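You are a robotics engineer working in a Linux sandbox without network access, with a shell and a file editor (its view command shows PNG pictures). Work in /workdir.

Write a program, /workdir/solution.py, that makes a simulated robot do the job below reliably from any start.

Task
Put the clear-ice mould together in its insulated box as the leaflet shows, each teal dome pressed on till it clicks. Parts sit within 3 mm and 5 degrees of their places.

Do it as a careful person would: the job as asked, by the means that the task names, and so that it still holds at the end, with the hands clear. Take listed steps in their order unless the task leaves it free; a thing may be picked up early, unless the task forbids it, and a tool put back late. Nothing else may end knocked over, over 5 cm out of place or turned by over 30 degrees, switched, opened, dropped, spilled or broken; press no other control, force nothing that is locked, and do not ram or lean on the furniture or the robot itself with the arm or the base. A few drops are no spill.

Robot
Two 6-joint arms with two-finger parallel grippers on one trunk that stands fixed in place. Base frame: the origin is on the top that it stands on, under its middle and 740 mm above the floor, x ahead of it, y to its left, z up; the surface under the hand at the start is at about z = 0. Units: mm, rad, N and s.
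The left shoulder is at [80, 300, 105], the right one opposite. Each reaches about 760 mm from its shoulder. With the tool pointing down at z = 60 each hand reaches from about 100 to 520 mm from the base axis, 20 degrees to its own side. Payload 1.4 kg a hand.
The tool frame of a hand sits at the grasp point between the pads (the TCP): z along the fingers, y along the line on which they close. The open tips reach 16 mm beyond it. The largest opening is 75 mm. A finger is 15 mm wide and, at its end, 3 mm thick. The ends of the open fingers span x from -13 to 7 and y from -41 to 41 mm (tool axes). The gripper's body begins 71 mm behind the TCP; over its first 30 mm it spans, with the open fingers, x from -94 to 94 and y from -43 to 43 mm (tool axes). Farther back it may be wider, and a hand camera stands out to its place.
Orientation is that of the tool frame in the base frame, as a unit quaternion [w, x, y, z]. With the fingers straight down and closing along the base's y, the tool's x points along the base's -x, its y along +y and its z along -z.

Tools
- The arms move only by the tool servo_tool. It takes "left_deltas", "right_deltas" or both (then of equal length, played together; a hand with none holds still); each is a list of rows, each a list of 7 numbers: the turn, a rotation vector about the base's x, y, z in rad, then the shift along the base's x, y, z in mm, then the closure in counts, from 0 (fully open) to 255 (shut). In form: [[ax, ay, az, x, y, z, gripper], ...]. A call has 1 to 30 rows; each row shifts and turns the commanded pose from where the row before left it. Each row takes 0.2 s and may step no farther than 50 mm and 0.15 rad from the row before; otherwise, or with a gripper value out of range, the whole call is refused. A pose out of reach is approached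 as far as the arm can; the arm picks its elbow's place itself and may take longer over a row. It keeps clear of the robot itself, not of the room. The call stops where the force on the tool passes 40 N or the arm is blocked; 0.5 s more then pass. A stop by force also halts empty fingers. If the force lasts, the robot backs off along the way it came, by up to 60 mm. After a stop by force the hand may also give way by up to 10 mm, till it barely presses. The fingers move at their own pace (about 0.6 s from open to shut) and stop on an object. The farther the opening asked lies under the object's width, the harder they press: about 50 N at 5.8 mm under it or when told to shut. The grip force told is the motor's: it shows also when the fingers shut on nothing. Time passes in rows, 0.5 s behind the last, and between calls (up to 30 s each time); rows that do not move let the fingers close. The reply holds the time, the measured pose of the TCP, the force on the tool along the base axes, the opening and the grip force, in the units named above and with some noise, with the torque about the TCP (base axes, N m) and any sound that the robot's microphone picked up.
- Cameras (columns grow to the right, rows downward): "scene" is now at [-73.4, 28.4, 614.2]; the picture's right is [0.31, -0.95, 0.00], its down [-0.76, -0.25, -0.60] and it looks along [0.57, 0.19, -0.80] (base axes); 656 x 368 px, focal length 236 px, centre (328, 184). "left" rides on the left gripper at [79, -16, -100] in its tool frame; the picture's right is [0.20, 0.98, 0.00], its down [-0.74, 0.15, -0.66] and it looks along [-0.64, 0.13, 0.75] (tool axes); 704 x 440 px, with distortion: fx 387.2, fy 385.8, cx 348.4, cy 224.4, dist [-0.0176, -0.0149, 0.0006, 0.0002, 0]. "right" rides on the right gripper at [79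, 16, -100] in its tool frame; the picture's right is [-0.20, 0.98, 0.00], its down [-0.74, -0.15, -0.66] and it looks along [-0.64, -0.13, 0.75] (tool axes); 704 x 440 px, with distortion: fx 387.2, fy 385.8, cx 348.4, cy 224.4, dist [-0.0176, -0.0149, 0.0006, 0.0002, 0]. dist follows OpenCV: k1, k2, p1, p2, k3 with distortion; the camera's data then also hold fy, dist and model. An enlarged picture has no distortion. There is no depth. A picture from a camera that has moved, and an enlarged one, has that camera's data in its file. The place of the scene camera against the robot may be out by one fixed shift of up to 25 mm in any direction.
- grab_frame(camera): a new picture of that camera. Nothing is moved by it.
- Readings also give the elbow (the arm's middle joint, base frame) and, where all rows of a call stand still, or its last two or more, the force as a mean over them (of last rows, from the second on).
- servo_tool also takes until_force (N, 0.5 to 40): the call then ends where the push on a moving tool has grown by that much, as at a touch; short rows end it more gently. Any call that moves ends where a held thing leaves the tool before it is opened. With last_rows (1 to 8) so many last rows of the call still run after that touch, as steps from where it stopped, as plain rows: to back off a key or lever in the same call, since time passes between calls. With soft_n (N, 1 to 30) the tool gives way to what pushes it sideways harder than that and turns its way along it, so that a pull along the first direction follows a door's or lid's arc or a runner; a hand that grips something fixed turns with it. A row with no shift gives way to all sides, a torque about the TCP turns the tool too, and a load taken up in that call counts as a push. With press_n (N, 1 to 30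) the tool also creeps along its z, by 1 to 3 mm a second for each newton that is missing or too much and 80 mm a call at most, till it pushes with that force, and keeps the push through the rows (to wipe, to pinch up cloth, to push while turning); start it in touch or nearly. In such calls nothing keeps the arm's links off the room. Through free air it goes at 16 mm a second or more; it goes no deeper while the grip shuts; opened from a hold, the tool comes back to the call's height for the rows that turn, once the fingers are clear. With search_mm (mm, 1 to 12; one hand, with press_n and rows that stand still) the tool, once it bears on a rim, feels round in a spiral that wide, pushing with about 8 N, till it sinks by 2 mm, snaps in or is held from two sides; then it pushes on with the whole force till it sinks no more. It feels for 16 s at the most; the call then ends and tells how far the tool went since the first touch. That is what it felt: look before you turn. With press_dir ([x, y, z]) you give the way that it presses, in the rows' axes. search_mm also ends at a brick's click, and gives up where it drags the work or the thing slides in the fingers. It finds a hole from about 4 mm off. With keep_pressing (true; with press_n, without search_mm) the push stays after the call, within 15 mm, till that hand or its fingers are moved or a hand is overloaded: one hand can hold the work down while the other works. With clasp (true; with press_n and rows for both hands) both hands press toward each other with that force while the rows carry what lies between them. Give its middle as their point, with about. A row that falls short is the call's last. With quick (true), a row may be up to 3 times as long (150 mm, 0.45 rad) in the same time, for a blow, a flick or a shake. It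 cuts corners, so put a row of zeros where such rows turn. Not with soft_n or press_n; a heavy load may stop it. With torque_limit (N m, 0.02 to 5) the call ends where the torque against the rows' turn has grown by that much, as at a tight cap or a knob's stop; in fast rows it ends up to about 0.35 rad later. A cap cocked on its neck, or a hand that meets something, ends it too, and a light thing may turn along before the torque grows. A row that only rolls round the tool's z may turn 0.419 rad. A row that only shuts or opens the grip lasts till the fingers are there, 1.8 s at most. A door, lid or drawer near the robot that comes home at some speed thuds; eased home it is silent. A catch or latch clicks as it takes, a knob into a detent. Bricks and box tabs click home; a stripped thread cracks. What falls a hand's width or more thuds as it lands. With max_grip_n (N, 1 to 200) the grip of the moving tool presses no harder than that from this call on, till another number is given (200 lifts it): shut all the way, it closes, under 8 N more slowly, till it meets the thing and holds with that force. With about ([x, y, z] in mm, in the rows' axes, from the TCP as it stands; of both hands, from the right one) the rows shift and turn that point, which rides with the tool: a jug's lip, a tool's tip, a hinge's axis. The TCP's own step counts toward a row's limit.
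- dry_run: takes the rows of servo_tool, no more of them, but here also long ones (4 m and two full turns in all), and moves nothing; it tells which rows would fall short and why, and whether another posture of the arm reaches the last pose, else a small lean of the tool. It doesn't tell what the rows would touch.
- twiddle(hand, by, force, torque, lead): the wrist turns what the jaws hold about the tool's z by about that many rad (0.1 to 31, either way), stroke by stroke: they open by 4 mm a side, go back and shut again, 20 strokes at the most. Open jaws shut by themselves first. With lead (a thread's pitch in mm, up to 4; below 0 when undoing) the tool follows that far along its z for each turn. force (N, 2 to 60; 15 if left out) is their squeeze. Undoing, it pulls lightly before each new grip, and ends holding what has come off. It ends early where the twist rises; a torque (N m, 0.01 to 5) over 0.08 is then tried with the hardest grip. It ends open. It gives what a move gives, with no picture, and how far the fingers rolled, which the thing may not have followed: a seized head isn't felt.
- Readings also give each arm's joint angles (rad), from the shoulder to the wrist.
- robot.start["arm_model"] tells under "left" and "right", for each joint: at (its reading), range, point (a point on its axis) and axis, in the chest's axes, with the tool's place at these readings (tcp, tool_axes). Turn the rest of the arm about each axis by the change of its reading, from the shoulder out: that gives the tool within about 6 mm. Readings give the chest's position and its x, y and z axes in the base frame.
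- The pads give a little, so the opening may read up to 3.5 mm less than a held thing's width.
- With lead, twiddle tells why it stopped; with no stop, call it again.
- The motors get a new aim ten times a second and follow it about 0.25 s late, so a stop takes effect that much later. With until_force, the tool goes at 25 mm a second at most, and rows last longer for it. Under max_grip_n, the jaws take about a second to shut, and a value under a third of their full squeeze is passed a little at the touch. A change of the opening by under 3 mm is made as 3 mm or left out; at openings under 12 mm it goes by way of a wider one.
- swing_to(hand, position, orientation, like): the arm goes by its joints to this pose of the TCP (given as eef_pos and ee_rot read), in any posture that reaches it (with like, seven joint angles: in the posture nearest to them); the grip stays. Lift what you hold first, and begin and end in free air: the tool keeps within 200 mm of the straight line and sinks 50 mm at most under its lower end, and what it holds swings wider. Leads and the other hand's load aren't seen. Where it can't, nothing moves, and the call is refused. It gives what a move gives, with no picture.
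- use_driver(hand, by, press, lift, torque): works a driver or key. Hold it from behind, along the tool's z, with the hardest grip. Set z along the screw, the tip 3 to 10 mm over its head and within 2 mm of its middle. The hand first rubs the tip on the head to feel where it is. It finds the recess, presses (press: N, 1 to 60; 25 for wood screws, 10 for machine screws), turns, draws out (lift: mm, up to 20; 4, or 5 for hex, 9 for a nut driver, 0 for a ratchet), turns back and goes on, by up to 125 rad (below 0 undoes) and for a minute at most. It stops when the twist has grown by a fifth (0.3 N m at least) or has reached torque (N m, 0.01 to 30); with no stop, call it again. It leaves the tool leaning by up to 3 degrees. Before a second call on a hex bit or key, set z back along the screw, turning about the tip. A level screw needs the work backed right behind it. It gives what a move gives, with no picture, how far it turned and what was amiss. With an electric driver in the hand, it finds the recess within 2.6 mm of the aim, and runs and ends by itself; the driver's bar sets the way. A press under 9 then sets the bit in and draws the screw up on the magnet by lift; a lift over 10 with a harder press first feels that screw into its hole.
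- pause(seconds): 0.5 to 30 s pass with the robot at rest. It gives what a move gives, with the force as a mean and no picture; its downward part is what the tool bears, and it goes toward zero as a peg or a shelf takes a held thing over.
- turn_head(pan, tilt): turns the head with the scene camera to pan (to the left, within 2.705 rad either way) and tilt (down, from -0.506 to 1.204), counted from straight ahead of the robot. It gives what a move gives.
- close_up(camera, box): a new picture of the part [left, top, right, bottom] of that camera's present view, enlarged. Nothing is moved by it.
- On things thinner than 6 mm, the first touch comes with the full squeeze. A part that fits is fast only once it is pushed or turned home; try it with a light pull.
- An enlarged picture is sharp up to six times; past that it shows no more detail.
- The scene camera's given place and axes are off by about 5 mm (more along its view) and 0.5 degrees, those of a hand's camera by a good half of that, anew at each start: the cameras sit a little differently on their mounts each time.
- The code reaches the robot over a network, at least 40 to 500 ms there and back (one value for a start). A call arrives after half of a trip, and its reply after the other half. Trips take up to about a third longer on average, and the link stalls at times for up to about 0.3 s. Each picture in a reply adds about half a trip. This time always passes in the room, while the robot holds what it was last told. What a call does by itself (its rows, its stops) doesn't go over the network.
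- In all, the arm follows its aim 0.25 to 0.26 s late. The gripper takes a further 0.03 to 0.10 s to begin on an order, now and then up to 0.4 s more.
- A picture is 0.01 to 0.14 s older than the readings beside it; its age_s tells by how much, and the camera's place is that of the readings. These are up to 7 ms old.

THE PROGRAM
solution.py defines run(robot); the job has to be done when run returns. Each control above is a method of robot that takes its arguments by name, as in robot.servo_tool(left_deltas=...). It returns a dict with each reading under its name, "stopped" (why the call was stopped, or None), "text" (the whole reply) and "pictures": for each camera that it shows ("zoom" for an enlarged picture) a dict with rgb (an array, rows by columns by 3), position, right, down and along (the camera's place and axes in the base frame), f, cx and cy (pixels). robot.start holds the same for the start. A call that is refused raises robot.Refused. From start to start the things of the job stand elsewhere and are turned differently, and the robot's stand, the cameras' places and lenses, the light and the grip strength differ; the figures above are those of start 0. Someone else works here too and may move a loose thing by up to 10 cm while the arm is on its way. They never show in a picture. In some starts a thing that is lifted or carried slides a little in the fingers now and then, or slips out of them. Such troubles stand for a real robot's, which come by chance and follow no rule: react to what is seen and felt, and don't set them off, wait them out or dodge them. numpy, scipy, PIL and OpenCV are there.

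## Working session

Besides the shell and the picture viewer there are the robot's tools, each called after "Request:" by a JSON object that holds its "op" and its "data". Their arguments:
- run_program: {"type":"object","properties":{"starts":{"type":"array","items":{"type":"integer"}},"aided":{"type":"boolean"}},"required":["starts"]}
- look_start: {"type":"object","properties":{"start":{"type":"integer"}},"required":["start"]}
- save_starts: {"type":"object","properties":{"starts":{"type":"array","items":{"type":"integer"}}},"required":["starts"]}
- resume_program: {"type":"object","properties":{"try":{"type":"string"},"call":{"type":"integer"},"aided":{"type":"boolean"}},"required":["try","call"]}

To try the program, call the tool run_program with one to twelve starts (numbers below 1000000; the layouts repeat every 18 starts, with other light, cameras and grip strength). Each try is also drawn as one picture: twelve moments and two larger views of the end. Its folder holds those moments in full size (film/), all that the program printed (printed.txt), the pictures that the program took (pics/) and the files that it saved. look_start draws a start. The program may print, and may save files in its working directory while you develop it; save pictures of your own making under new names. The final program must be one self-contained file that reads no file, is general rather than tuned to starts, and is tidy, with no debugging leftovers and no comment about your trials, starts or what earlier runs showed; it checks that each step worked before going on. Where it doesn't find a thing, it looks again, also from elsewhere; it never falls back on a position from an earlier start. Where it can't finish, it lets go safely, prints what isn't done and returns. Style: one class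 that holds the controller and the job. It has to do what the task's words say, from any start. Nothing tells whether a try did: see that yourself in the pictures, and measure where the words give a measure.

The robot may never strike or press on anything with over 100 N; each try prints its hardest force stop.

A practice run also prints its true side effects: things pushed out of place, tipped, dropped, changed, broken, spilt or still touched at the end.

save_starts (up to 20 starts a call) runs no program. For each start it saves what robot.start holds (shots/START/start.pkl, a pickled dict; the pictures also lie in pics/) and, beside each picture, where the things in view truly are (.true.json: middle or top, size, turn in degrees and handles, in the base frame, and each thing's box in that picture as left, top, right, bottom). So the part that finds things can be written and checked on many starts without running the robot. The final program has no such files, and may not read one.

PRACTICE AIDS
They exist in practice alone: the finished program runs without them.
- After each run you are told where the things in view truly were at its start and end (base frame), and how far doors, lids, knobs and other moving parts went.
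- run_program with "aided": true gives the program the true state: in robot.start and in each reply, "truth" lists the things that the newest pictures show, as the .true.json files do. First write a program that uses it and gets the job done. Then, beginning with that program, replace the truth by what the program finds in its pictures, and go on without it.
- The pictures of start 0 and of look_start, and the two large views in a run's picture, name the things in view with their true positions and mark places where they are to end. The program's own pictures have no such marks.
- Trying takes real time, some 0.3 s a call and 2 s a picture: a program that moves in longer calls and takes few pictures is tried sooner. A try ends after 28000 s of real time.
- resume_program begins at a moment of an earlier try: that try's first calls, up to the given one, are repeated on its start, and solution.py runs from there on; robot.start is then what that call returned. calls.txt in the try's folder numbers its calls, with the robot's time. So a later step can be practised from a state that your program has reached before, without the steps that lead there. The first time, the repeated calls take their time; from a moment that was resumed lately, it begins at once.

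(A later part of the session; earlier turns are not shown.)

```bash
cd /workdir; dev/sum.sh 024 2>&1 | cut -c1-260 | tail -n +150; cat src/d_parts.py; cat dev/seg.sh; cat dev/p6.py; cat dev/lib.py
```

```text
431 vent l45: nopick
444 vent r6: detour fallen
475 vent l4: detour fallen
511 vent l4: detour fallen
541 vent l36: detour fallen
568 vent l3: detour fallen end@600 1285s
== 024_start84
42 long l27: (0.2 -0.3 0.3|0.1)
75 long l24: (0.7 -0.2 0.1|0)
104 short l24: (-0.7 -0.4 0.1|0.4)
137 short l30: (-0.2 -0.3 0|0.2)
168 deck l6: (1.0 0.8 0.1|0.1)
198 cup l21: (0.3 -0.4 -0.1|0.1)
221 cup l9: (-0.6 0.2 -0.2|0.4)
270 cup l6: (0.4 -0.4 0|0.5)
298 dome l18: !snap@13
325 dome l21: !snap@17
358 dome l18: !snap@4
389 vent l21: (-0.2 0.1 0.1|0.5)
427 vent l24: (0 0.1 -0.1|0.6)
454 vent l21: (-0.1 0 0|0.5) end@486 806s
== 024_start85
31 long l36: !stopped in row 5 (left hand): the held thing left the tool; t SLIP 40 (402.0 368.6 79.0|0.3 -0.8 13.0) False unseen
54 long l36: (-0.1 -0.4 0.2|0.3)
88 long l21: (-0.4 -0.2 0.1|0)
119 short l30: (-0.2 0.3 0|0.1)
148 short l30: (-0.3 0.9 0|0.2)
177 deck l21: (0.8 0.5 0.2|0.1)
217 cup r24: !stopped in row 5 (right hand): the held thing left the tool;  SLIP 227 (372.0 -182.7 70.2|0.3 0.2 -0.0) False unseen
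241 cup r24: (-0.1 0.3 -0.2|0.3)
265 cup r33: (0.4 -0.2 -0.2|0.2)
296 cup l15: (-0.4 0.3 -0.2|0.5)
320 dome r27: !snap@23
350 dome r36: !snap@16
379 dome l24: !snap@13
422 vent r33: (0.1 -0.2 -0.1|0)
453 vent r42: (0.1 0.1 0|0.6)
476 vent l24: (-0.1 -0.2 0.1|0.4) end@514 987s
== 024_start89
26 long l24: (0.4 -0.5 0.2|0.2)
58 long l9: (-0.3 -0.4 0|0.1)
96 short l21: (-0.3 0.2 0|0.2)
126 short l18: (-0.2 -0.4 0|0.2)
154 deck l6: (0.8 0.7 0.2|0.1)
191 cup r33: (0.5 0.4 -0.1|0.2)
220 cup l12: (-0.1 0.5 -0.2|0.5)
245 cup l21: (-0.7 0.2 -0.1|0.3)
281 dome r30: !snap@19
321 dome l33: !snap@17
349 dome l36: nopick
358 dome l42: !snap@17
395 vent l24: (-0.1 0.1 0|0.4)
428 vent l27: (-0.1 0 0|0.5)
456 vent l30: (0.1 0 0|0.6) end@485 863s


# ---------------------------------------------------------------- the parts

HOLE_PITCH = 78.08


def grips(*points, turns=(0,), tilts=(-30, 50)):
    """The tool's poses in a part's frame for a hold at these points."""
    return np.concatenate([pose(tool_turn(turn, np.radians(np.arange(*tilts, 3))), p) @ shift(-PAD) for p in points for turn in turns])


def lying(kind, angle):
    """A round part on the table with its middle over the origin, tipped over by so many degrees toward eight sides."""
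    T = pose(spin(Z, np.arange(8 if angle % 180 else 1) * np.pi / 4) @ spin(Y, np.radians(angle))) @ shift(-kind.middle * Z)
    return list(shift(-heights(kind, T[0]).min() * Z) @ T)


def heights(kind, T):
    return apply(T, kind.form.edges[:, 0])[:, 2]


def kind(name, form, footprint, height, bulk=None, **more):
    """The footprint is (half length, half width, radius); the bulk is a list of (x, y, *footprint, top)."""
    rounded = footprint[0] == 0
    turns = pose(spin(Z, np.arange(0, 2 * np.pi, np.pi / (15 if rounded else 1))))
    plain = dict(count=3 if rounded else 1, sought=(7, .25 if rounded else .05), least=.7, sure=.72, foot=0, groove=0, middle=height / 2, blur=8, holes=(),
                 fallen=(), rests=(), squeeze=200, slack=.7, fall=4, play=(.008, .002, .003, .6, .5, .2))
    return Record(name=name, form=form, footprint=footprint, height=height, round=rounded, turns=turns,
                  bulk=np.array(bulk or [(0, 0, *footprint, height)], float), **{**plain, **more})


def extent(kind, margin):
    """Points round a part, in its frame."""
    a, b, r = kind.footprint
    return corners(np.linspace(-1, 1, int(a / 20) + 2) * (a + r + margin), np.array([-1, 1]) * (b + r + margin), (0, kind.height))


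def baffle_at(height, slant=0):
    return pose(spin(X, -np.radians(slant)), height * Z)


def deck_at(aside, height, slanted):
    """The deck with the lower edge of one corner at this height, and pushed toward that corner by so much."""
    corner = np.array([117, 48.85, 0])
    return shift(corner + (aside, aside, height)) @ pose(rot(np.radians((-4, 1.5, 0)) * slanted)) @ shift(-corner)


def backed(tools, back, upright=False):
    """The tool's poses drawn back, either straight up or halfway between that and along the fingers."""
    return shift(back * (Z if upright else unit(Z - tools[..., :3, 2]))) @ tools


# foot: its height as it is stored; groove: how far it may stand along that; width: between the pads; opening, release: of the fingers to take it and to let go;
# play: how far it may lie off its seat; fall: from how far above that it finds its own way in;
# fallen: the angles at which it may lie on the table; rests: those at which it may be let go there, each with the one to which it then sinks;
# route: its poses on the way in, against the seat, each with the height from which it is lined up and sunk there.
BOX = kind('box', box_shape(False), (135.5, 67.6, 0), 77.1, whole=box_shape(True), tint=-.17 + .16j, blur=30, sought=(15, .07),
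           bulk=[(0, k * 58.7, 135.5, 8.9, 0, 77.1) for k in (-1, 1)] + [(k * 126.6, 0, 8.9, 67.6, 0, 77.1) for k in (-1, 1)])
LONG = kind('long baffle', baffle_shape('light', 0, 117, 39.1, True), (117, 2, 0), 56, foot=6, groove=12, count=2, sought=(2, .015), least=.8,
            grips=grips((0, 0, 42), (-20, 0, 42), (20, 0, 42), (60, 0, 42)), width=4, opening=26, release=14,
            route=[(baffle_at(52, 4.5), 14), (baffle_at(26, 1.5), 0), (baffle_at(0), 0)])
SHORT = kind('short baffle', baffle_shape('orange', 1, 49, 31, False), (49, 2, 0), 56, foot=6, count=2, sought=(14, .15), middle=38, tint=.85 - 1.05j, blur=30,
             grips=grips((0, 0, 43), (15, 0, 43)), width=4, opening=26, release=16,
             route=[(baffle_at(53), 13), (baffle_at(22), 11), (baffle_at(0), 0)])
DECK = kind('deck', deck_shape(), (117, 48.9, 0), 26, middle=6, tint=0, blur=3, holes=(-HOLE_PITCH, 0, HOLE_PITCH),
            bulk=[(0, 0, 117, 48.9, 0, 6)] + [(0, k * 43.5, 15.5, 2.1, 0, 26) for k in (-1, 1)],
            grips=grips((0, 43.5, 17), turns=(0, np.pi)), width=4.1, opening=26, release=16, slack=.8, play=(.004, .002, .004, .8, .8, .3),
            route=[(deck_at(-2, 1, 1), 11), (deck_at(6, 1, 1), 0), (deck_at(5, 0, 0), 0)])
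CUP = kind('cup', cup_shape(), (0, 0, 30), 32, middle=24, tint=-.8 + .5j, fallen=[180, 135, 100, 68, 35], rests=[(84, 0), (95, 0)],
           grips=np.r_[grips((0, 0, 25.5)), grips((0, 0, 21.5), tilts=(90, 271))], width=60, opening=75, release=67,
           route=[(shift(2.5 * Z), 14)], slack=.9, squeeze=25, fall=8, play=(.008, .008, .001, 1, 1, .3))
DOME = kind('dome', dome_shape(), (0, 0, 30), 36, middle=13, tint=-.79 - .07j, fallen=[138, 180, 100, 28], rests=[(40, 0), (52, 0), (138, 138)],
            bulk=[(0, 0, 0, 0, 30, 18), (0, 0, 0, 0, 22, 28), (0, 0, 0, 0, 9, 36)],
            grips=np.r_[grips((0, 0, 11)), grips((0, 0, 6), tilts=(84, 277))], width=60, opening=75, release=67,
            route=[(shift(2 * Z), 11)], slack=.6, play=(.004, .004, .001, .2, .2, .3))
VENT = kind('vent', vent_shape(), (0, 0, 9), 25, middle=19, tint=.22 - 1.2j, sure=.9, fallen=[180, 90, 60], rests=[(112, 90), (64, 90)],
            grips=np.r_[grips((0, 0, 19), tilts=(-120, 121)), grips((0, 0, 15), tilts=(123, 240))], width=18, opening=40, release=32, route=[(shift(0 * Z), 17)], slack=.5,
            squeeze=20, fall=6, play=(.03, .03, .001, .6, .6, .3))

# The leaflet's steps: what goes in, what carries it, and its seats on each of those.
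STEPS = [(LONG, BOX, [shift((0, k * 31, 16)) for k in (-1, 1)]),
         (SHORT, BOX, [pose(spin(Z, np.pi / 2), (k * 39.1, 0, 16)) for k in (-1, 1)]),
         (DECK, BOX, [shift((0, 0, 72))]),
         (CUP, DECK, [shift((x, 0, -13)) for x in DECK.holes]),
         (DOME, CUP, [shift((0, 0, 28))]),
         (VENT, DOME, [shift((0, 0, 25.1))])]
#!/bin/bash
awk -F'[][ ]' -v a=$2 -v b=$3 '$2>=a && $2<=b' /workdir/runs/$1*/log.txt | sed 's/-0\.0/0/g; s/ \+/ /g; s/\[ /[/g' | cut -c1-${4:-150}
from lib import *
import re
def load(d,f):
    st=pickle.load(open(f,'rb')); j=MouldBuilder(Record(start=pickle.load(open('/workdir/shots/0/start.pkl','rb'))))
    kinds={k.name:k for k in (BOX,*[x[0] for x in STEPS])}
    for b in st['bodies']: b.kind=kinds[b.kind]
    j.__dict__.update(st); n=int(re.search(r'state_(\d+)',f)[1])
    c=[g for g in glob.glob(d+'/clutter*.npy') if int(re.search(r'clutter(\d+)',g)[1])<=n]
    j.clutter=np.load(max(c,key=lambda g:int(re.search(r'clutter(\d+)',g)[1]))).astype(float); return j,n
if __name__=='__main__':
  for run in sys.argv[1:]:
    d=glob.glob('/workdir/runs/%s'%run)[0]; log=open(d+'/log.txt').read()
    for f in sorted(glob.glob(d+'/state_*.pkl'),key=lambda f:int(re.search(r'state_(\d+)',f)[1])):
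        j,n=load(d,f); kind,seats=j.empty_seats()[0]
        if not kind.round: continue
        old=re.search(r'\[%d \d+\] PLAN (\w+) (\w+) tilt (\S+) .* cost (\S+) \((\S+) (\S+)'%n,log)
        try: p=j.plan(kind,seats)
        except RuntimeError as e: print(run,n,e); continue
        new=(p.hand,'%.0f'%np.degrees(np.arccos(-(p.part.T@p.hold)[2,2])),'%.1f'%p.cost,'%.1f'%p.part.T[0,3],'%.1f'%p.part.T[1,3])
        if old.groups()[1:3]!=new[:2] or abs(float(old[4])-p.cost)>.5: print(run,n,*old.groups(),'=>',*new,'' if p.seat.final else 'detour',flush=True)
import sys,pickle,time,inspect,json,glob,os
for _f in sorted(glob.glob('/workdir/src/[a-z]_*.py')): exec(compile(open(_f).read(),_f,'exec'),globals())
from mont import montage
np.set_printoptions(precision=2,suppress=True,linewidth=180)
def draw(pic,traces,scale=1):
    im=cv2.resize(pic.rgb,None,fx=scale,fy=scale,interpolation=cv2.INTER_CUBIC)
    for t in traces:
        for p,h in zip(t.uv,getattr(t,'hit',np.zeros(len(t.uv),bool))):
            cv2.circle(im,tuple(np.round((p+.5)*scale-.5).astype(int).tolist()),1,(0,255,0) if h else (255,0,0),-1 if scale>1 else 1)
    return im
def defaults(fn): return {k:float(v.default) for k,v in inspect.signature(fn).parameters.items() if v.default is not inspect._empty}
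def bundle(obs,poses,build,par,free,iters=(5,4,3,2.5,2.5),pri=(.03,10)):
    """obs: (pic,key,cover) ; poses[key]: world in camera; build(par)->[(shape,T)]"""
    keys=sorted(poses); n=len(free)
    for reach in iters:
        base=build(par); pert=[build({**par,k:par[k]+1e-3}) for k in free]
        H=np.diag(np.r_[np.full(n,.25),np.tile([pri[0]**-2]*3+[pri[1]**-2]*3,len(keys))]); g=np.zeros(len(H)); out=[]
        for pic,key,cover in obs:
            W=poses[key]; trs=[]
            for j,(sh,T) in enumerate(base):
                t=trace(pic,sh,W@T,list(cover)+[e for jj,(s2,T2) in enumerate(base) if jj!=j for e in moved(W@T2,s2.solids)])
                if not len(t.uv): continue
                gain=max(1,np.sqrt(pic.f[0]/400)); find_edges(pic,t,reach*gain); trs.append(t)
                e,w,Jc=misfit(pic,t,W@T,.25*reach*gain*(reach>3)); Jc=Jc@adjoint(inv(W@T)); Js=np.zeros((len(e),n))
                for a,b in enumerate(pert):
                    s2,T2=b[j]; P2=outline(s2,inv(W@T)[:3,3]).points
                    if len(P2)==len(sh.edges)+2*len(sh.lathe): Js[:,a]=((project(pic,apply(W@T2,P2[t.index]))-t.uv)*t.normal).sum(1)/1e-3
                ix=np.r_[np.arange(n),n+6*keys.index(key)+np.arange(6)]; Jm=np.c_[Js,Jc]
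                H[np.ix_(ix,ix)]+=Jm.T@(w[:,None]*Jm); g[ix]+=Jm.T@(w*e)
            out.append(trs)
        d=-np.linalg.solve(H,g)
        for a,k in enumerate(free): par[k]+=d[a]
        for a,k in enumerate(keys): poses[k]=twist(d[n+6*a:n+6*a+6])@poses[k]
    sd=np.sqrt(np.diag(np.linalg.inv(H)))
    print(' '.join(f'{k}={par[k]:.2f}({sd[a]:.2f})' for a,k in enumerate(free)),'hit',np.array([np.concatenate([t.hit for t in o]).mean() for o in out if o]))
    return out
def restore(run,k,idx=None,start=0):
    d=sorted(glob.glob('/workdir/runs/%s*'%run))[0]; f=sorted(glob.glob(d+'/s%03d_%s.pkl'%(k,'*' if idx is None else idx)))[0]
    st,pic,i=pickle.load(open(f,'rb')); j=MouldBuilder(Record(start=pickle.load(open(f'/workdir/shots/{start}/start.pkl','rb'))))
    kinds={k.name:k for k in (BOX,*[x[0] for x in STEPS])}
    for b in st['bodies']: b.kind=kinds[b.kind]
    j.__dict__.update(st); pic.rgb=cv2.imread(d+'/p%03d.png'%k)[...,::-1].copy(); pic.planes={}
    return j,pic,j.bodies[i]
```

```bash
cd /workdir; dev/seg.sh 024_start83 365 600 210 | grep -v -i "servo\b" | grep -E "PLAN|search|SEARCH|SLIP|found|Stop|nopick|TAKE|HOLD|PUT|DONE|FIT" | head -80; echo; dev/seg.sh 024_start83 425 480 200 | head -120
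```

```text
[373 686] PLAN vent right tilt 30 grip [0. 0. 19.] cost 7.2 (178.6 -257.6 -0.1|0 0 0.0) -> (460.4 -25.9 113.3|0.0 0.1 90.1)
[382 711] TAKE_HOLD True
[384 714] NOTE SLIP 384 (177.7 -238.1 68.5|0.5 -0.6 0)
[398 750] PLAN vent left tilt 33 grip [0. 0. 19.] cost 1.5 (170.6 -141.1 -0.1|0 0 0.0) -> (461.9 -26.4 113.0|0.0 0.1 90.0)
[407 782] TAKE_HOLD True
[424 809] PUT True
[431 822] PLAN vent left tilt 45 grip [0. -0. 19.] cost 5.5 (149.8 -194.1 0|0 0 0.0) -> (460.8 52.0 112.7|0.0 0.1 90.1)
[436 835] TAKE_HOLD False
[444 857] PLAN vent right tilt 6 grip [0. -0. 19.] cost 12.8 (187.4 -221.2 8.1|-98.0 84.3 49.5) -> (317.3 108.1 17.7|180.0 68.0 45.0)
[455 910] TAKE_HOLD True
[467 930] PUT True
[475 943] PLAN vent left tilt 4 grip [0. 0. 19.] cost 10.3 (321.7 107.1 7.7|-103.7 87.7 120.2) -> (284.9 161.3 3.3|0.0 64.0 45.0)
[486 997] TAKE_HOLD True
[503 1025] PUT True
[511 1037] PLAN vent left tilt 4 grip [0. 0. 19.] cost 10.9 (290.0 162.3 7.7|-90.7 86.2 -43.8) -> (152.7 16.0 17.7|-180.0 68.0 -180.0)
[522 1088] TAKE_HOLD True
[533 1106] PUT True
[541 1117] PLAN vent left tilt 36 grip [0. 0. 15.] cost 10.8 (120.6 -155.0 24.9|-180.0 0.0 -180.0) -> (284.5 160.9 17.7|-180.0 68.0 -135.0)
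[549 1167] TAKE_HOLD True
[559 1185] PUT True
[568 1200] PLAN vent left tilt 3 grip [0. -0. 19.] cost 10.7 (288.7 150.4 7.7|99.9 89.7 145.1) -> (325.1 5.5 17.7|180.0 68.0 -45.0)
[576 1250] TAKE_HOLD True
[589 1272] PUT True

[425 810] move l 1 z 142.7 e [0.4 -0.8 1.9] eq [-1 -1 -5 0 1 0] F [-1 1 -1] gap 16.6 
[426 812] grip 32 gap 31.4 dz 0
[427 813] move l 4 z 163.3 e [0.2 -1.7 -1.9] eq [-2 0 9 -12 1 1] F [0 -1 0] gap 31.4 
[428 815] move l 4 z 212.1 e [1. -1.1 2. ] eq [1 5 -14 3 -4 1] F [-2 1 -1] gap 31.4 
[428 815] LET_GO None
[429 815] o127 left box OK 0.97 34 of 35 u2 0.3 d [0.1 -0. -0. ] [0.1 0.5 -0.4] (460.7 51.2 0.5|0.0 0.1 90.1)
[429 815] o127 left deck OK 0.95 40 of 42 u2 0.4 d [-0.1 0. 0.1] [0.2 -0.2 -0. ] (460.8 51.5 72.5|0 0.1 90.2)
[429 815] o127 left cup FAIL 0.00 0 of 0 
[429 815] o127 left dome OK 0.89 28 of 37 u2 0.5 d [-0. -0. 0.] [-0.7 -0.2 0.1] (461.3 -27.2 87.7|-0.1 0.1 90.2)
[429 815] o127 left vent OK 0.85 59 of 67 u2 0.3 d [0.6 -0.1 0. ] [-0.2 -0.3 -0.3] (461.5 -27.3 112.7|0.5 0 90.2)
[430 822] move l 23 z 192.3 e [-0.7 0. 0.3] eq [2 -4 2 -1 0 -3] F [0 1 0] gap 31.4 
[431 822] o128 scene box OK 0.78 127 of 162 u2 0.1 d [0. 0. 0.] [-0. -0.1 0. ] (460.7 51.2 0.5|0.0 0.1 90.1)
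[431 822] o128 scene deck OK 0.91 257 of 282 u2 1.5 d [-0.1 -0. -0.1] [0.4 0.1 0. ] (460.9 51.9 72.5|-0.1 0.1 90.0)
[431 822] o128 scene cup OK 0.86 45 of 49 u2 1.2 d [0. 0.1 0. ] [0.3 -0.1 0.2] (461.5 -26.8 59.8|0 0.1 90.0)
[431 822] o128 scene dome OK 0.96 77 of 85 u2 0.3 d [-0.1 -0. 0. ] [0.1 -0. 0. ] (461.4 -26.8 87.8|-0.1 0.1 90.0)
[431 822] o128 scene vent OK 0.96 70 of 72 u2 0.1 d [-0.1 -0. 0. ] [0. -0.1 0. ] (461.4 -26.9 112.9|0.4 -0.1 90.0)
[431 822] SEATED True (-0.1 -0.1 0|0.4)
[431 822] PLAN vent left tilt 45 grip [0. -0. 19.] cost 5.5 (149.8 -194.1 0|0 0 0.0) -> (460.8 52.0 112.7|0.0 0.1 90.1)
[432 822] o129 scene box OK 0.76 121 of 160 u2 0.1 d [0. -0. -0.] [-0.1 0.1 0. ] (460.7 51.2 0.5|0.0 0.1 90.1)
[432 822] o129 scene deck OK 0.93 264 of 284 u2 0.8 d [-0.1 0. -0.1] [0.6 -0.1 0. ] (460.8 51.9 72.5|-0.1 0.1 90.0)
[432 822] o129 scene cup OK 0.78 29 of 34 u2 0.9 d [0.1 -0. 0. ] [0. -0.9 0.1] (461.7 51.9 59.6|0.1 0.1 90.0)
[432 822] o129 scene dome OK 0.89 96 of 116 u2 0.1 d [-0.1 0. 0. ] [0.1 -0.1 -0.1] (461.8 52.0 87.5|0 0.1 90.0)
[434 833] move l 30 z 91.9 e [-0.9 -0. -0.1] eq [1 1 -2 3 -9 -2] F [0 2 0] gap 39.6 
[435 833] o130 left vent FAIL 0.00/0.29 0 of 94 
[436 835] move l 1 z 91.4 e [0.6 -0.1 0.1] eq [2 -1 2 -4 -2 0] F [0 -1 0] gap 39.6 
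[436 835] TAKE_HOLD False
[438 835] o131 left vent trial 0.35 hits 31 of 98 (255.1 -631.0 0.0|0 0.0 0)
[438 835] o131 left vent trial 0.41 hits 31 of 80 (285.7 -702.6 25.0|180.0 0.0 180.0)
[438 835] o131 left vent trial 0.42 hits 26 of 63 (249.3 -697.8 10.2|92.8 88.5 99.5)
[438 835] o131 left vent trial 0.29 hits 22 of 80 (251.8 -695.7 9.1|33.0 89.4 65.7)
[438 835] o131 left vent trial 0.31 hits 19 of 53 (266.9 -705.1 9.1|75.3 89.3 161.6)
[438 835] o131 left vent trial 0.30 hits 20 of 73 (276.1 -703.1 9.8|-40.1 88.6 100.9)
[438 835] o131 left vent trial 0.55 hits 37 of 69 (276.4 -686.5 9.5|-21.4 87.9 170.2)
[438 835] o131 left vent trial 0.41 hits 33 of 83 (270.1 -673.6 11.4|171.7 86.1 52.8)
[438 835] o131 left vent trial 0.38 hits 32 of 86 (270.0 -674.1 11.7|-172.6 85.3 74.6)
[438 835] o131 left vent trial 0.33 hits 20 of 77 (257.0 -673.0 11.2|-172.7 83.9 135.8)
[438 835] o131 left vent trial 0.00 hits 0 of 68 
[438 835] o131 left vent trial 0.28 hits 20 of 68 (258.0 -686.5 4.4|2.8 66.2 54.1)
[438 835] o131 left vent trial 0.37 hits 16 of 47 (266.8 -688.0 2.0|-0.7 59.5 100.4)
[438 835] o131 left vent trial 0.26 hits 17 of 67 (272.4 -685.2 4.5|-3.2 63.8 144.3)
[438 835] o131 left vent trial 0.24 hits 18 of 73 (271.3 -673.3 4.6|-1.7 63.7 -176.8)
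[438 835] o131 left vent trial 0.27 hits 21 of 73 (271.7 -662.0 3.8|0.1 62.7 -137.9)
[438 835] o131 left vent trial 0.33 hits 28 of 84 (256.6 -653.2 1.8|-2.2 58.5 -78.0)
[438 835] o131 left vent trial 0.21 hits 22 of 83 (251.4 -661.3 5.7|0.8 66.3 -49.5)
[438 835] o131 left vent trial 0.44 hits 34 of 81 (290.0 -703.7 25.1|180.0 0.0 180.0)
[438 835] o131 left vent trial 0.47 hits 36 of 81 (271.2 -677.9 12.0|168.6 87.2 39.2)
[438 835] o131 left vent trial 0.39 hits 22 of 57 (275.2 -689.2 10.4|-33.2 87.5 159.5)
[438 835] o131 left vent trial 0.41 hits 31 of 80 (291.4 -705.5 25.1|180.0 0.0 180.0)
[438 835] o131 left vent trial 0.48 hits 37 of 82 (270.8 -678.9 12.8|169.7 87.2 40.3)
[438 835] o131 left vent trial 0.44 hits 33 of 81 (271.2 -680.5 13.3|171.5 87.3 40.8)
[439 835] o132 left vent trial 0.27 hits 27 of 96 (170.3 -194.8 0.0|0.0 0 0)
[439 835] o132 left vent trial 0.27 hits 25 of 91 (172.9 -204.3 25.0|180.0 0.0 180.0)
[439 835] o132 left vent trial 0.34 hits 17 of 52 (160.3 -211.6 10.2|101.3 87.7 112.2)
[439 835] o132 left vent trial 0.39 hits 27 of 66 (163.5 -220.1 9.6|57.0 87.2 95.1)
[439 835] o132 left vent trial 0.38 hits 24 of 74 (166.6 -224.2 8.8|4.0 86.0 80.0)
[439 835] o132 left vent trial 0.98 hits 47 of 49 (187.7 -220.4 10.2|-99.4 88.0 48.8)
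[439 835] o132 left vent trial 0.00 hits 0 of 86 
[439 835] o132 left vent trial 0.31 hits 28 of 91 (182.9 -193.1 9.8|-94.6 88.6 137.3)
[439 835] o132 left vent trial 0.41 hits 34 of 90 (168.9 -190.3 10.8|171.2 86.8 85.7)
[439 835] o132 left vent trial 0.50 hits 34 of 78 (156.9 -201.0 10.3|97.2 88.1 65.1)
[439 835] o132 left vent trial 0.33 hits 17 of 51 (162.6 -209.1 3.6|5.4 59.8 8.0)
[439 835] o132 left vent trial 0.53 hits 28 of 59 (160.7 -218.6 2.0|3.8 56.2 48.1)
[439 835] o132 left vent trial 0.66 hits 25 of 43 (168.0 -223.4 2.0|2.6 56.7 79.0)
[439 835] o132 left vent trial 0.28 hits 17 of 59 (183.3 -212.6 2.2|-5.5 57.3 142.6)
[439 835] o132 left vent trial 0.34 hits 22 of 70 (186.3 -206.0 3.2|-3.0 60.5 167.5)
[439 835] o132 left vent trial 0.28 hits 21 of 83 (179.5 -190.9 4.1|-3.9 63.4 -130.4)
[439 835] o132 left vent trial 0.30 hits 24 of 88 (170.1 -186.8 4.0|1.0 63.4 -91.8)
[439 835] o132 left vent trial 0.32 hits 26 of 85 (159.7 -195.1 3.2|2.5 61.9 -37.9)
[439 835] o132 left vent trial 0.54 hits 28 of 57 (162.3 -222.8 1.7|4.0 56.0 52.7)
[439 835] o132 left vent trial 0.53 hits 32 of 74 (158.6 -201.6 12.0|153.5 85.6 115.1)
[439 835] o132 left vent trial 0.71 hits 24 of 40 (166.6 -226.0 1.4|3.7 55.6 71.0)
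[439 835] o132 left vent trial 0.99 hits 47 of 48 (187.8 -221.9 10.8|-101.0 87.8 47.5)
[439 835] o132 left vent trial 0.70 hits 30 of 50 (164.5 -224.9 1.3|5.0 55.6 63.9)
[439 835] o132 left vent trial 0.99 hits 47 of 48 (187.8 -221.9 11.1|-101.0 87.8 47.4)
[439 835] o132 left vent trial 0.98 hits 46 of 48 (187.8 -221.9 11.2|-101.3 87.8 47.1)
[441 857] move l 30 z 197.0 e [1.4 1.5 4.8] eq [-3 -3 -15 0 3 5] F [0 0 0] gap 39.6 
[443 857] o133 scene vent trial 0.00 hits 0 of 0 
[443 857] o133 scene vent trial 0.00 hits 0 of 11 
[443 857] o133 scene vent trial 0.00 hits 0 of 0 
[443 857] o133 scene vent trial 0.00 hits 0 of 1 
[443 857] o133 scene vent trial 0.00 hits 0 of 5 
[443 857] o133 scene vent trial 0.00 hits 0 of 15 
[443 857] o133 scene vent trial 0.00 hits 0 of 1 
[443 857] o133 scene vent trial 0.00 hits 0 of 12 
[443 857] o133 scene vent trial 0.00 hits 0 of 3 
[443 857] o133 scene vent trial 0.00 hits 0 of 0 
[443 857] o133 scene vent trial 0.00 hits 0 of 0 
[443 857] o133 scene vent trial 0.00 hits 0 of 0 
[443 857] o133 scene vent trial 0.00 hits 0 of 3 
[443 857] o133 scene vent trial 0.00 hits 0 of 3 
[443 857] o133 scene vent trial 0.00 hits 0 of 0 
[443 857] o133 scene vent trial 0.00 hits 0 of 1 
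[443 857] o133 scene vent trial 0.00 hits 0 of 0 
[443 857] o133 scene vent trial 0.00 hits 0 of 0 
[444 857] o134 scene vent trial 0.71 hits 47 of 72 (117.2 -152.3 0|0 0 0.0)
[444 857] o134 scene vent trial 0.83 hits 58 of 79 (120.6 -154.8 25.0|-180.0 0.0 -180.0)
[444 857] o134 scene vent trial 0.27 hits 23 of 79 (108.2 -153.9 9.8|170.9 87.7 163.9)
[444 857] o134 scene vent trial 0.27 hits 18 of 68 (109.4 -168.2 9.8|169.4 87.6 -143.7)
[444 857] o134 scene vent trial 0.24 hits 20 of 85 (120.2 -173.1 9.3|170.4 88.8 -103.4)
[444 857] o134 scene vent trial 0.36 hits 27 of 83 (132.8 -166.2 8.3|-5.2 88.0 131.5)
[444 857] o134 scene vent trial 0.31 hits 25 of 81 (137.2 -156.9 9.3|-163.2 88.6 12.3)
[444 857] o134 scene vent trial 0.30 hits 18 of 62 (131.5 -142.8 9.1|-132.4 89.4 99.1)
[444 857] o134 scene vent trial 0.25 hits 16 of 76 (117.6 -137.5 9.1|154.8 89.7 69.7)
[444 857] o134 scene vent trial 0.31 hits 20 of 76 (106.5 -142.7 9.4|172.0 88.8 131.6)
[444 857] o134 scene vent trial 0.30 hits 20 of 72 (103.9 -152.1 1.8|2.0 58.1 -6.5)
[444 857] o134 scene vent trial 0.27 hits 20 of 71 (106.9 -162.8 2.6|0.5 60.9 40.7)
[444 857] o134 scene vent trial 0.25 hits 16 of 68 (124.6 -167.7 2.4|-1.2 60.4 103.3)
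[444 857] o134 scene vent trial 0.55 hits 29 of 58 (129.2 -164.0 0.7|0.8 54.5 132.1)
[444 857] o134 scene vent trial 0.38 hits 24 of 65 (133.4 -157.7 1.6|1.1 57.8 171.2)
[444 857] o134 scene vent trial 0.00 hits 0 of 70 
[444 857] o134 scene vent trial 0.32 hits 22 of 73 (119.1 -139.3 2.9|0.7 62.0 -92.0)
[444 857] o134 scene vent trial 0.36 hits 24 of 71 (108.6 -146.5 2.6|-0.5 61.2 -35.7)
[444 857] o134 scene vent trial 0.60 hits 29 of 53 (130.5 -162.7 -0.8|-1.5 49.5 139.2)
[444 857] o134 scene vent trial 0.73 hits 48 of 72 (117.3 -152.4 0|0 0 0.0)
[444 857] o134 scene vent trial 0.85 hits 59 of 79 (120.6 -154.9 25.0|-180.0 0.0 -180.0)
[444 857] o134 scene vent trial 0.74 hits 49 of 72 (117.3 -152.4 -0.1|0 0 0.0)
[444 857] o134 scene vent trial 0.85 hits 58 of 77 (120.6 -154.9 25.0|-180.0 0.0 -180.0)
[444 857] o134 scene vent trial 0.82 hits 57 of 78 (120.6 -154.9 24.9|-180.0 0.0 -180.0)
[444 857] FOUND (120.6 -154.9 24.9|-180.0 0.0 -180.0)
[444 857] PLAN vent right tilt 6 grip [0. -0. 19.] cost 12.8 (187.4 -221.2 8.1|-98.0 84.3 49.5) -> (317.3 108.1 17.7|180.0 68.0 45.0)
```

```bash
cd /workdir; cat dev/tail.py; ls runs/024_start83* | head -20; ls runs/024_start83*/state_*
```

```text
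# ======== dev harness
import pickle, time, traceback, copy, os, zlib, base64
np.set_printoptions(precision=1, suppress=True, linewidth=200)
import warnings; warnings.simplefilter('ignore')
LIMIT = 900
class Proxy:
    over = False
    def __init__(s, robot, job):
        s.r, s.job, s.n, s.start, s.Refused, s.t, s.truth = robot, job, 0, robot.start, robot.Refused, 0, {}
    def __getattr__(s, name):
        def call(**kw):
            if s.n > LIMIT and not s.over:
                s.over = True; raise RuntimeError('dev call limit')
            r = getattr(s.r, name)(**kw); s.n += 1; s.t = r.get('time_s', s.t); s.last = r
            extra = [l for l in r['text'].split('\n') if l and not l.startswith(('time_s', 'left_', 'right_', 'chest', 'head pan', 'stops so far', 'left joints', 'right joints'))]
            if name in ('servo_tool', 'swing_to') and (extra or r['stopped']): s.job.note('  !!', name, r['stopped'], ' / '.join(extra)[:300])
            if 'truth' in r and name in ('grab_frame', 'close_up'): s.truth = r['truth']
            return r
        return call
def brief(T):
    return '(%.1f %.1f %.1f|%.1f %.1f %.1f)' % (*T[:3, 3], *np.degrees(Rotation.from_matrix(T[:3, :3]).as_euler('xyz')))
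class Dev(MouldBuilder):
    def __init__(s, robot):
        s.f = open('log.txt', 'w'); s.moves = []; s.k = 0; s.t0 = time.time(); s.drawn = None
        p = Proxy(robot, s)
        if RESUME:
            s.robot = p; st = pickle.loads(zlib.decompress(base64.b64decode(RESUME))); s.restore(st); s.read(robot.start)
        else: super().__init__(p)
    def note(s, *a):
        print('[%d %.0f]' % (s.robot.n, s.robot.t), *a, file=s.f, flush=True)
    def state(s):
        st = copy.deepcopy({k: v for k, v in s.__dict__.items() if k not in ('f', 'moves', 'k', 't0', 'robot', 'drawn', 'overviews', 'clutter', 'fits')}, {id(k): k.name for k in (BOX, *[x[0] for x in STEPS])})
        st['overviews'] = {k: Record(**{**v.__dict__, 'rgb': None, 'planes': {}, 'arms': []}) for k, v in s.overviews.items() if k == 'start'}
        return st
    def restore(s, st):
        kinds = {k.name: k for k in (BOX, *[x[0] for x in STEPS])}
        for b in st['bodies']: b.kind = kinds[b.kind]
        s.__dict__.update(st); s.clutter = np.full((1, 1, 1), 1e3); s.map_clutter = lambda: None
    def send(s, hand, path, force=0 * Z):
        a = s.arms[hand]; q0 = a.q.copy(); r = super().send(hand, path, force)
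        cq = inverse(hand, a.command); e = forward(hand, a.q)[0][:3, 3] - forward(hand, path[-1])[0][:3, 3]
        s.moves.append(dict(n=s.robot.n, hand=hand, q0=q0, path=np.array(path), q=a.q.copy(), cmd=cq, force=force if force.any() else None, F=a.force))
        s.note('    move', hand[0], len(path), brief(s.where(a.load)) if a.load else 'z %.1f' % s.tool(hand)[2, 3], 'e', e, 'eq', np.round((a.q - path[-1]) * 1e3).astype(int), 'F', np.round(a.force).astype(int), 'gap', a.gap, '' if not force.any() else 'push %.0f' % norm(force))
        return r
    def flush(s):
        if s.drawn: cv2.imwrite('o%03d.jpg' % s.drawn[2], s.drawn[1][..., ::-1], [1, 90])
    def save(s, pic, body):
        if not s.drawn or s.drawn[0] is not pic:
            s.flush(); s.k += 1; s.drawn = (pic, pic.rgb.copy(), s.k)
            cv2.imwrite('p%03d.png' % s.k, pic.rgb[..., ::-1])
        if body.index and not os.path.exists('s%03d_%d.pkl' % (s.k, body.index.start)):
            pickle.dump((s.state(), Record(**{**pic.__dict__, 'rgb': None, 'planes': {}}), [b is body for b in s.bodies].index(True)), open('s%03d_%d.pkl' % (s.k, body.index.start), 'wb'))
    def mark(s, f, r):
        for p, h in zip(f.trace.uv, f.trace.hit): cv2.circle(s.drawn[1], tuple(np.round(p).astype(int).tolist()), 1, ((0, 255, 0) if r else (255, 255, 0)) if h else (255, 0, 0), 1)
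    fits = None
    def fit(s, pic, body, *a):
        s.save(pic, body); f = super().fit(pic, body, *a)
        if s.fits is None: s.note('  o%03d' % s.k, pic.camera, body.kind.name, 'trial %.2f hits %d of %d' % (f.share, f.hits, f.points), brief(f.T) if f.share else '')
        else: s.fits.append(f)
        return f
    def take_in(s, f, *a):
        if s.fits is None: s.note('  FOUND', brief(f.T)); s.mark(f, True)
        else: f.taken = True
        super().take_in(f, *a)
    def track(s, pic, body, *a, **k):
        s.fits = []; r = super().track(pic, body, *a, **k); fits, s.fits = s.fits, None
        f = next((g for g in fits if hasattr(g, 'taken')), fits[0])
        if f.share: s.mark(f, r)
        name = getattr(body.kind, 'name', 'fingers')
        s.note('  o%03d' % s.k, pic.camera, name, 'held' if body.hand else '', ('OK' if f is fits[0] else 'WIDE') if r else 'FAIL', '/'.join('%.2f' % g.share for g in fits), '%d of %d' % (f.hits, f.points), 'u2 %.1f d %s %s' % (f.u @ f.u, np.degrees(f.root @ f.u)[:3], (f.root @ f.u)[3:]) if f.share else '', brief(s.where(body)) if r and body.index else '')
        return r
    def map_clutter(s):
        super().map_clutter(); np.save('clutter%d.npy' % s.robot.n, s.clutter.astype(np.float16))
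    def grip(s, hand, opening, **o):
        z = s.tool(hand)[2, 3]; super().grip(hand, opening, **o); s.note('    grip', opening, 'gap', s.arms[hand].gap, 'dz %.1f' % (s.tool(hand)[2, 3] - z))
    def plan(s, kind, seats):
        pickle.dump(s.state(), open('state_%d.pkl' % s.robot.n, 'wb'))
        if kind.name == STOP: raise RuntimeError('dev stop')
        p = super().plan(kind, seats)
        s.note('PLAN', kind.name, p.hand, 'tilt %.0f' % np.degrees(np.arccos(-(p.part.T @ p.hold)[2, 2])), 'grip', apply(p.hold, PAD), 'cost %.1f' % p.cost, brief(p.part.T), '->', brief(s.seat_pose(p.seat)))
        if not p.seat.final: s.note('NOTE detour')
        if lean(p.part.T) > .3: s.note('NOTE fallen')
        return p
    def seated(s, part, seat, hand=None):
        r = super().seated(part, seat, hand); o = part.T is not None and inv(s.seat_pose(seat)) @ part.T
        s.note('SEATED' if hand else 'INSPECT', r, '(%.1f %.1f %.1f|%.1f)' % (*o[:3, 3], np.degrees(lean(o))) if part.T is not None else 'unseen')
        return r
    def carry(s, m):
        try: return super().carry(m)
        except InterruptedError as e:
            s.note('NOTE SLIP', s.robot.n, brief(s.where(m.part))); raise
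def _wrap(name):
    def f(s, *a, **k):
        r = getattr(super(Dev, s), name)(*a, **k); s.note(name.upper(), r)
        return r
    setattr(Dev, name, f)
for _n in ('take_hold', 'put', 'lower', 'press', 'survey', 'let_go'):
    if hasattr(MouldBuilder, _n): _wrap(_n)
def run(robot):
    j = Dev(robot)
    if RESUME: j.survey = lambda: None
    try: j.run()
    except Exception:
        j.note(traceback.format_exc()); print(traceback.format_exc()[-200:])
    j.flush(); pickle.dump(j.moves, open('moves.pkl', 'wb'))
    print('calls', j.robot.n, 'robot s', j.robot.t, 'real s', round(time.time() - j.t0), 'MB', __import__('resource').getrusage(0).ru_maxrss // 1024)
calls.txt
clutter31.npy
clutter398.npy
clutter444.npy
clutter475.npy
clutter511.npy
clutter541.npy
clutter568.npy
clutter6.npy
film
film.png
log.txt
moves.pkl
o001.jpg
o002.jpg
o003.jpg
o004.jpg
o005.jpg
o006.jpg
o007.jpg
runs/024_start83/state_125.pkl
runs/024_start83/state_159.pkl
runs/024_start83/state_195.pkl
runs/024_start83/state_218.pkl
runs/024_start83/state_244.pkl
runs/024_start83/state_270.pkl
runs/024_start83/state_305.pkl
runs/024_start83/state_31.pkl
runs/024_start83/state_337.pkl
runs/024_start83/state_373.pkl
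runs/024_start83/state_398.pkl
runs/024_start83/state_431.pkl
runs/024_start83/state_444.pkl
runs/024_start83/state_475.pkl
runs/024_start83/state_511.pkl
runs/024_start83/state_541.pkl
runs/024_start83/state_568.pkl
runs/024_start83/state_600.pkl
runs/024_start83/state_63.pkl
runs/024_start83/state_93.pkl
```

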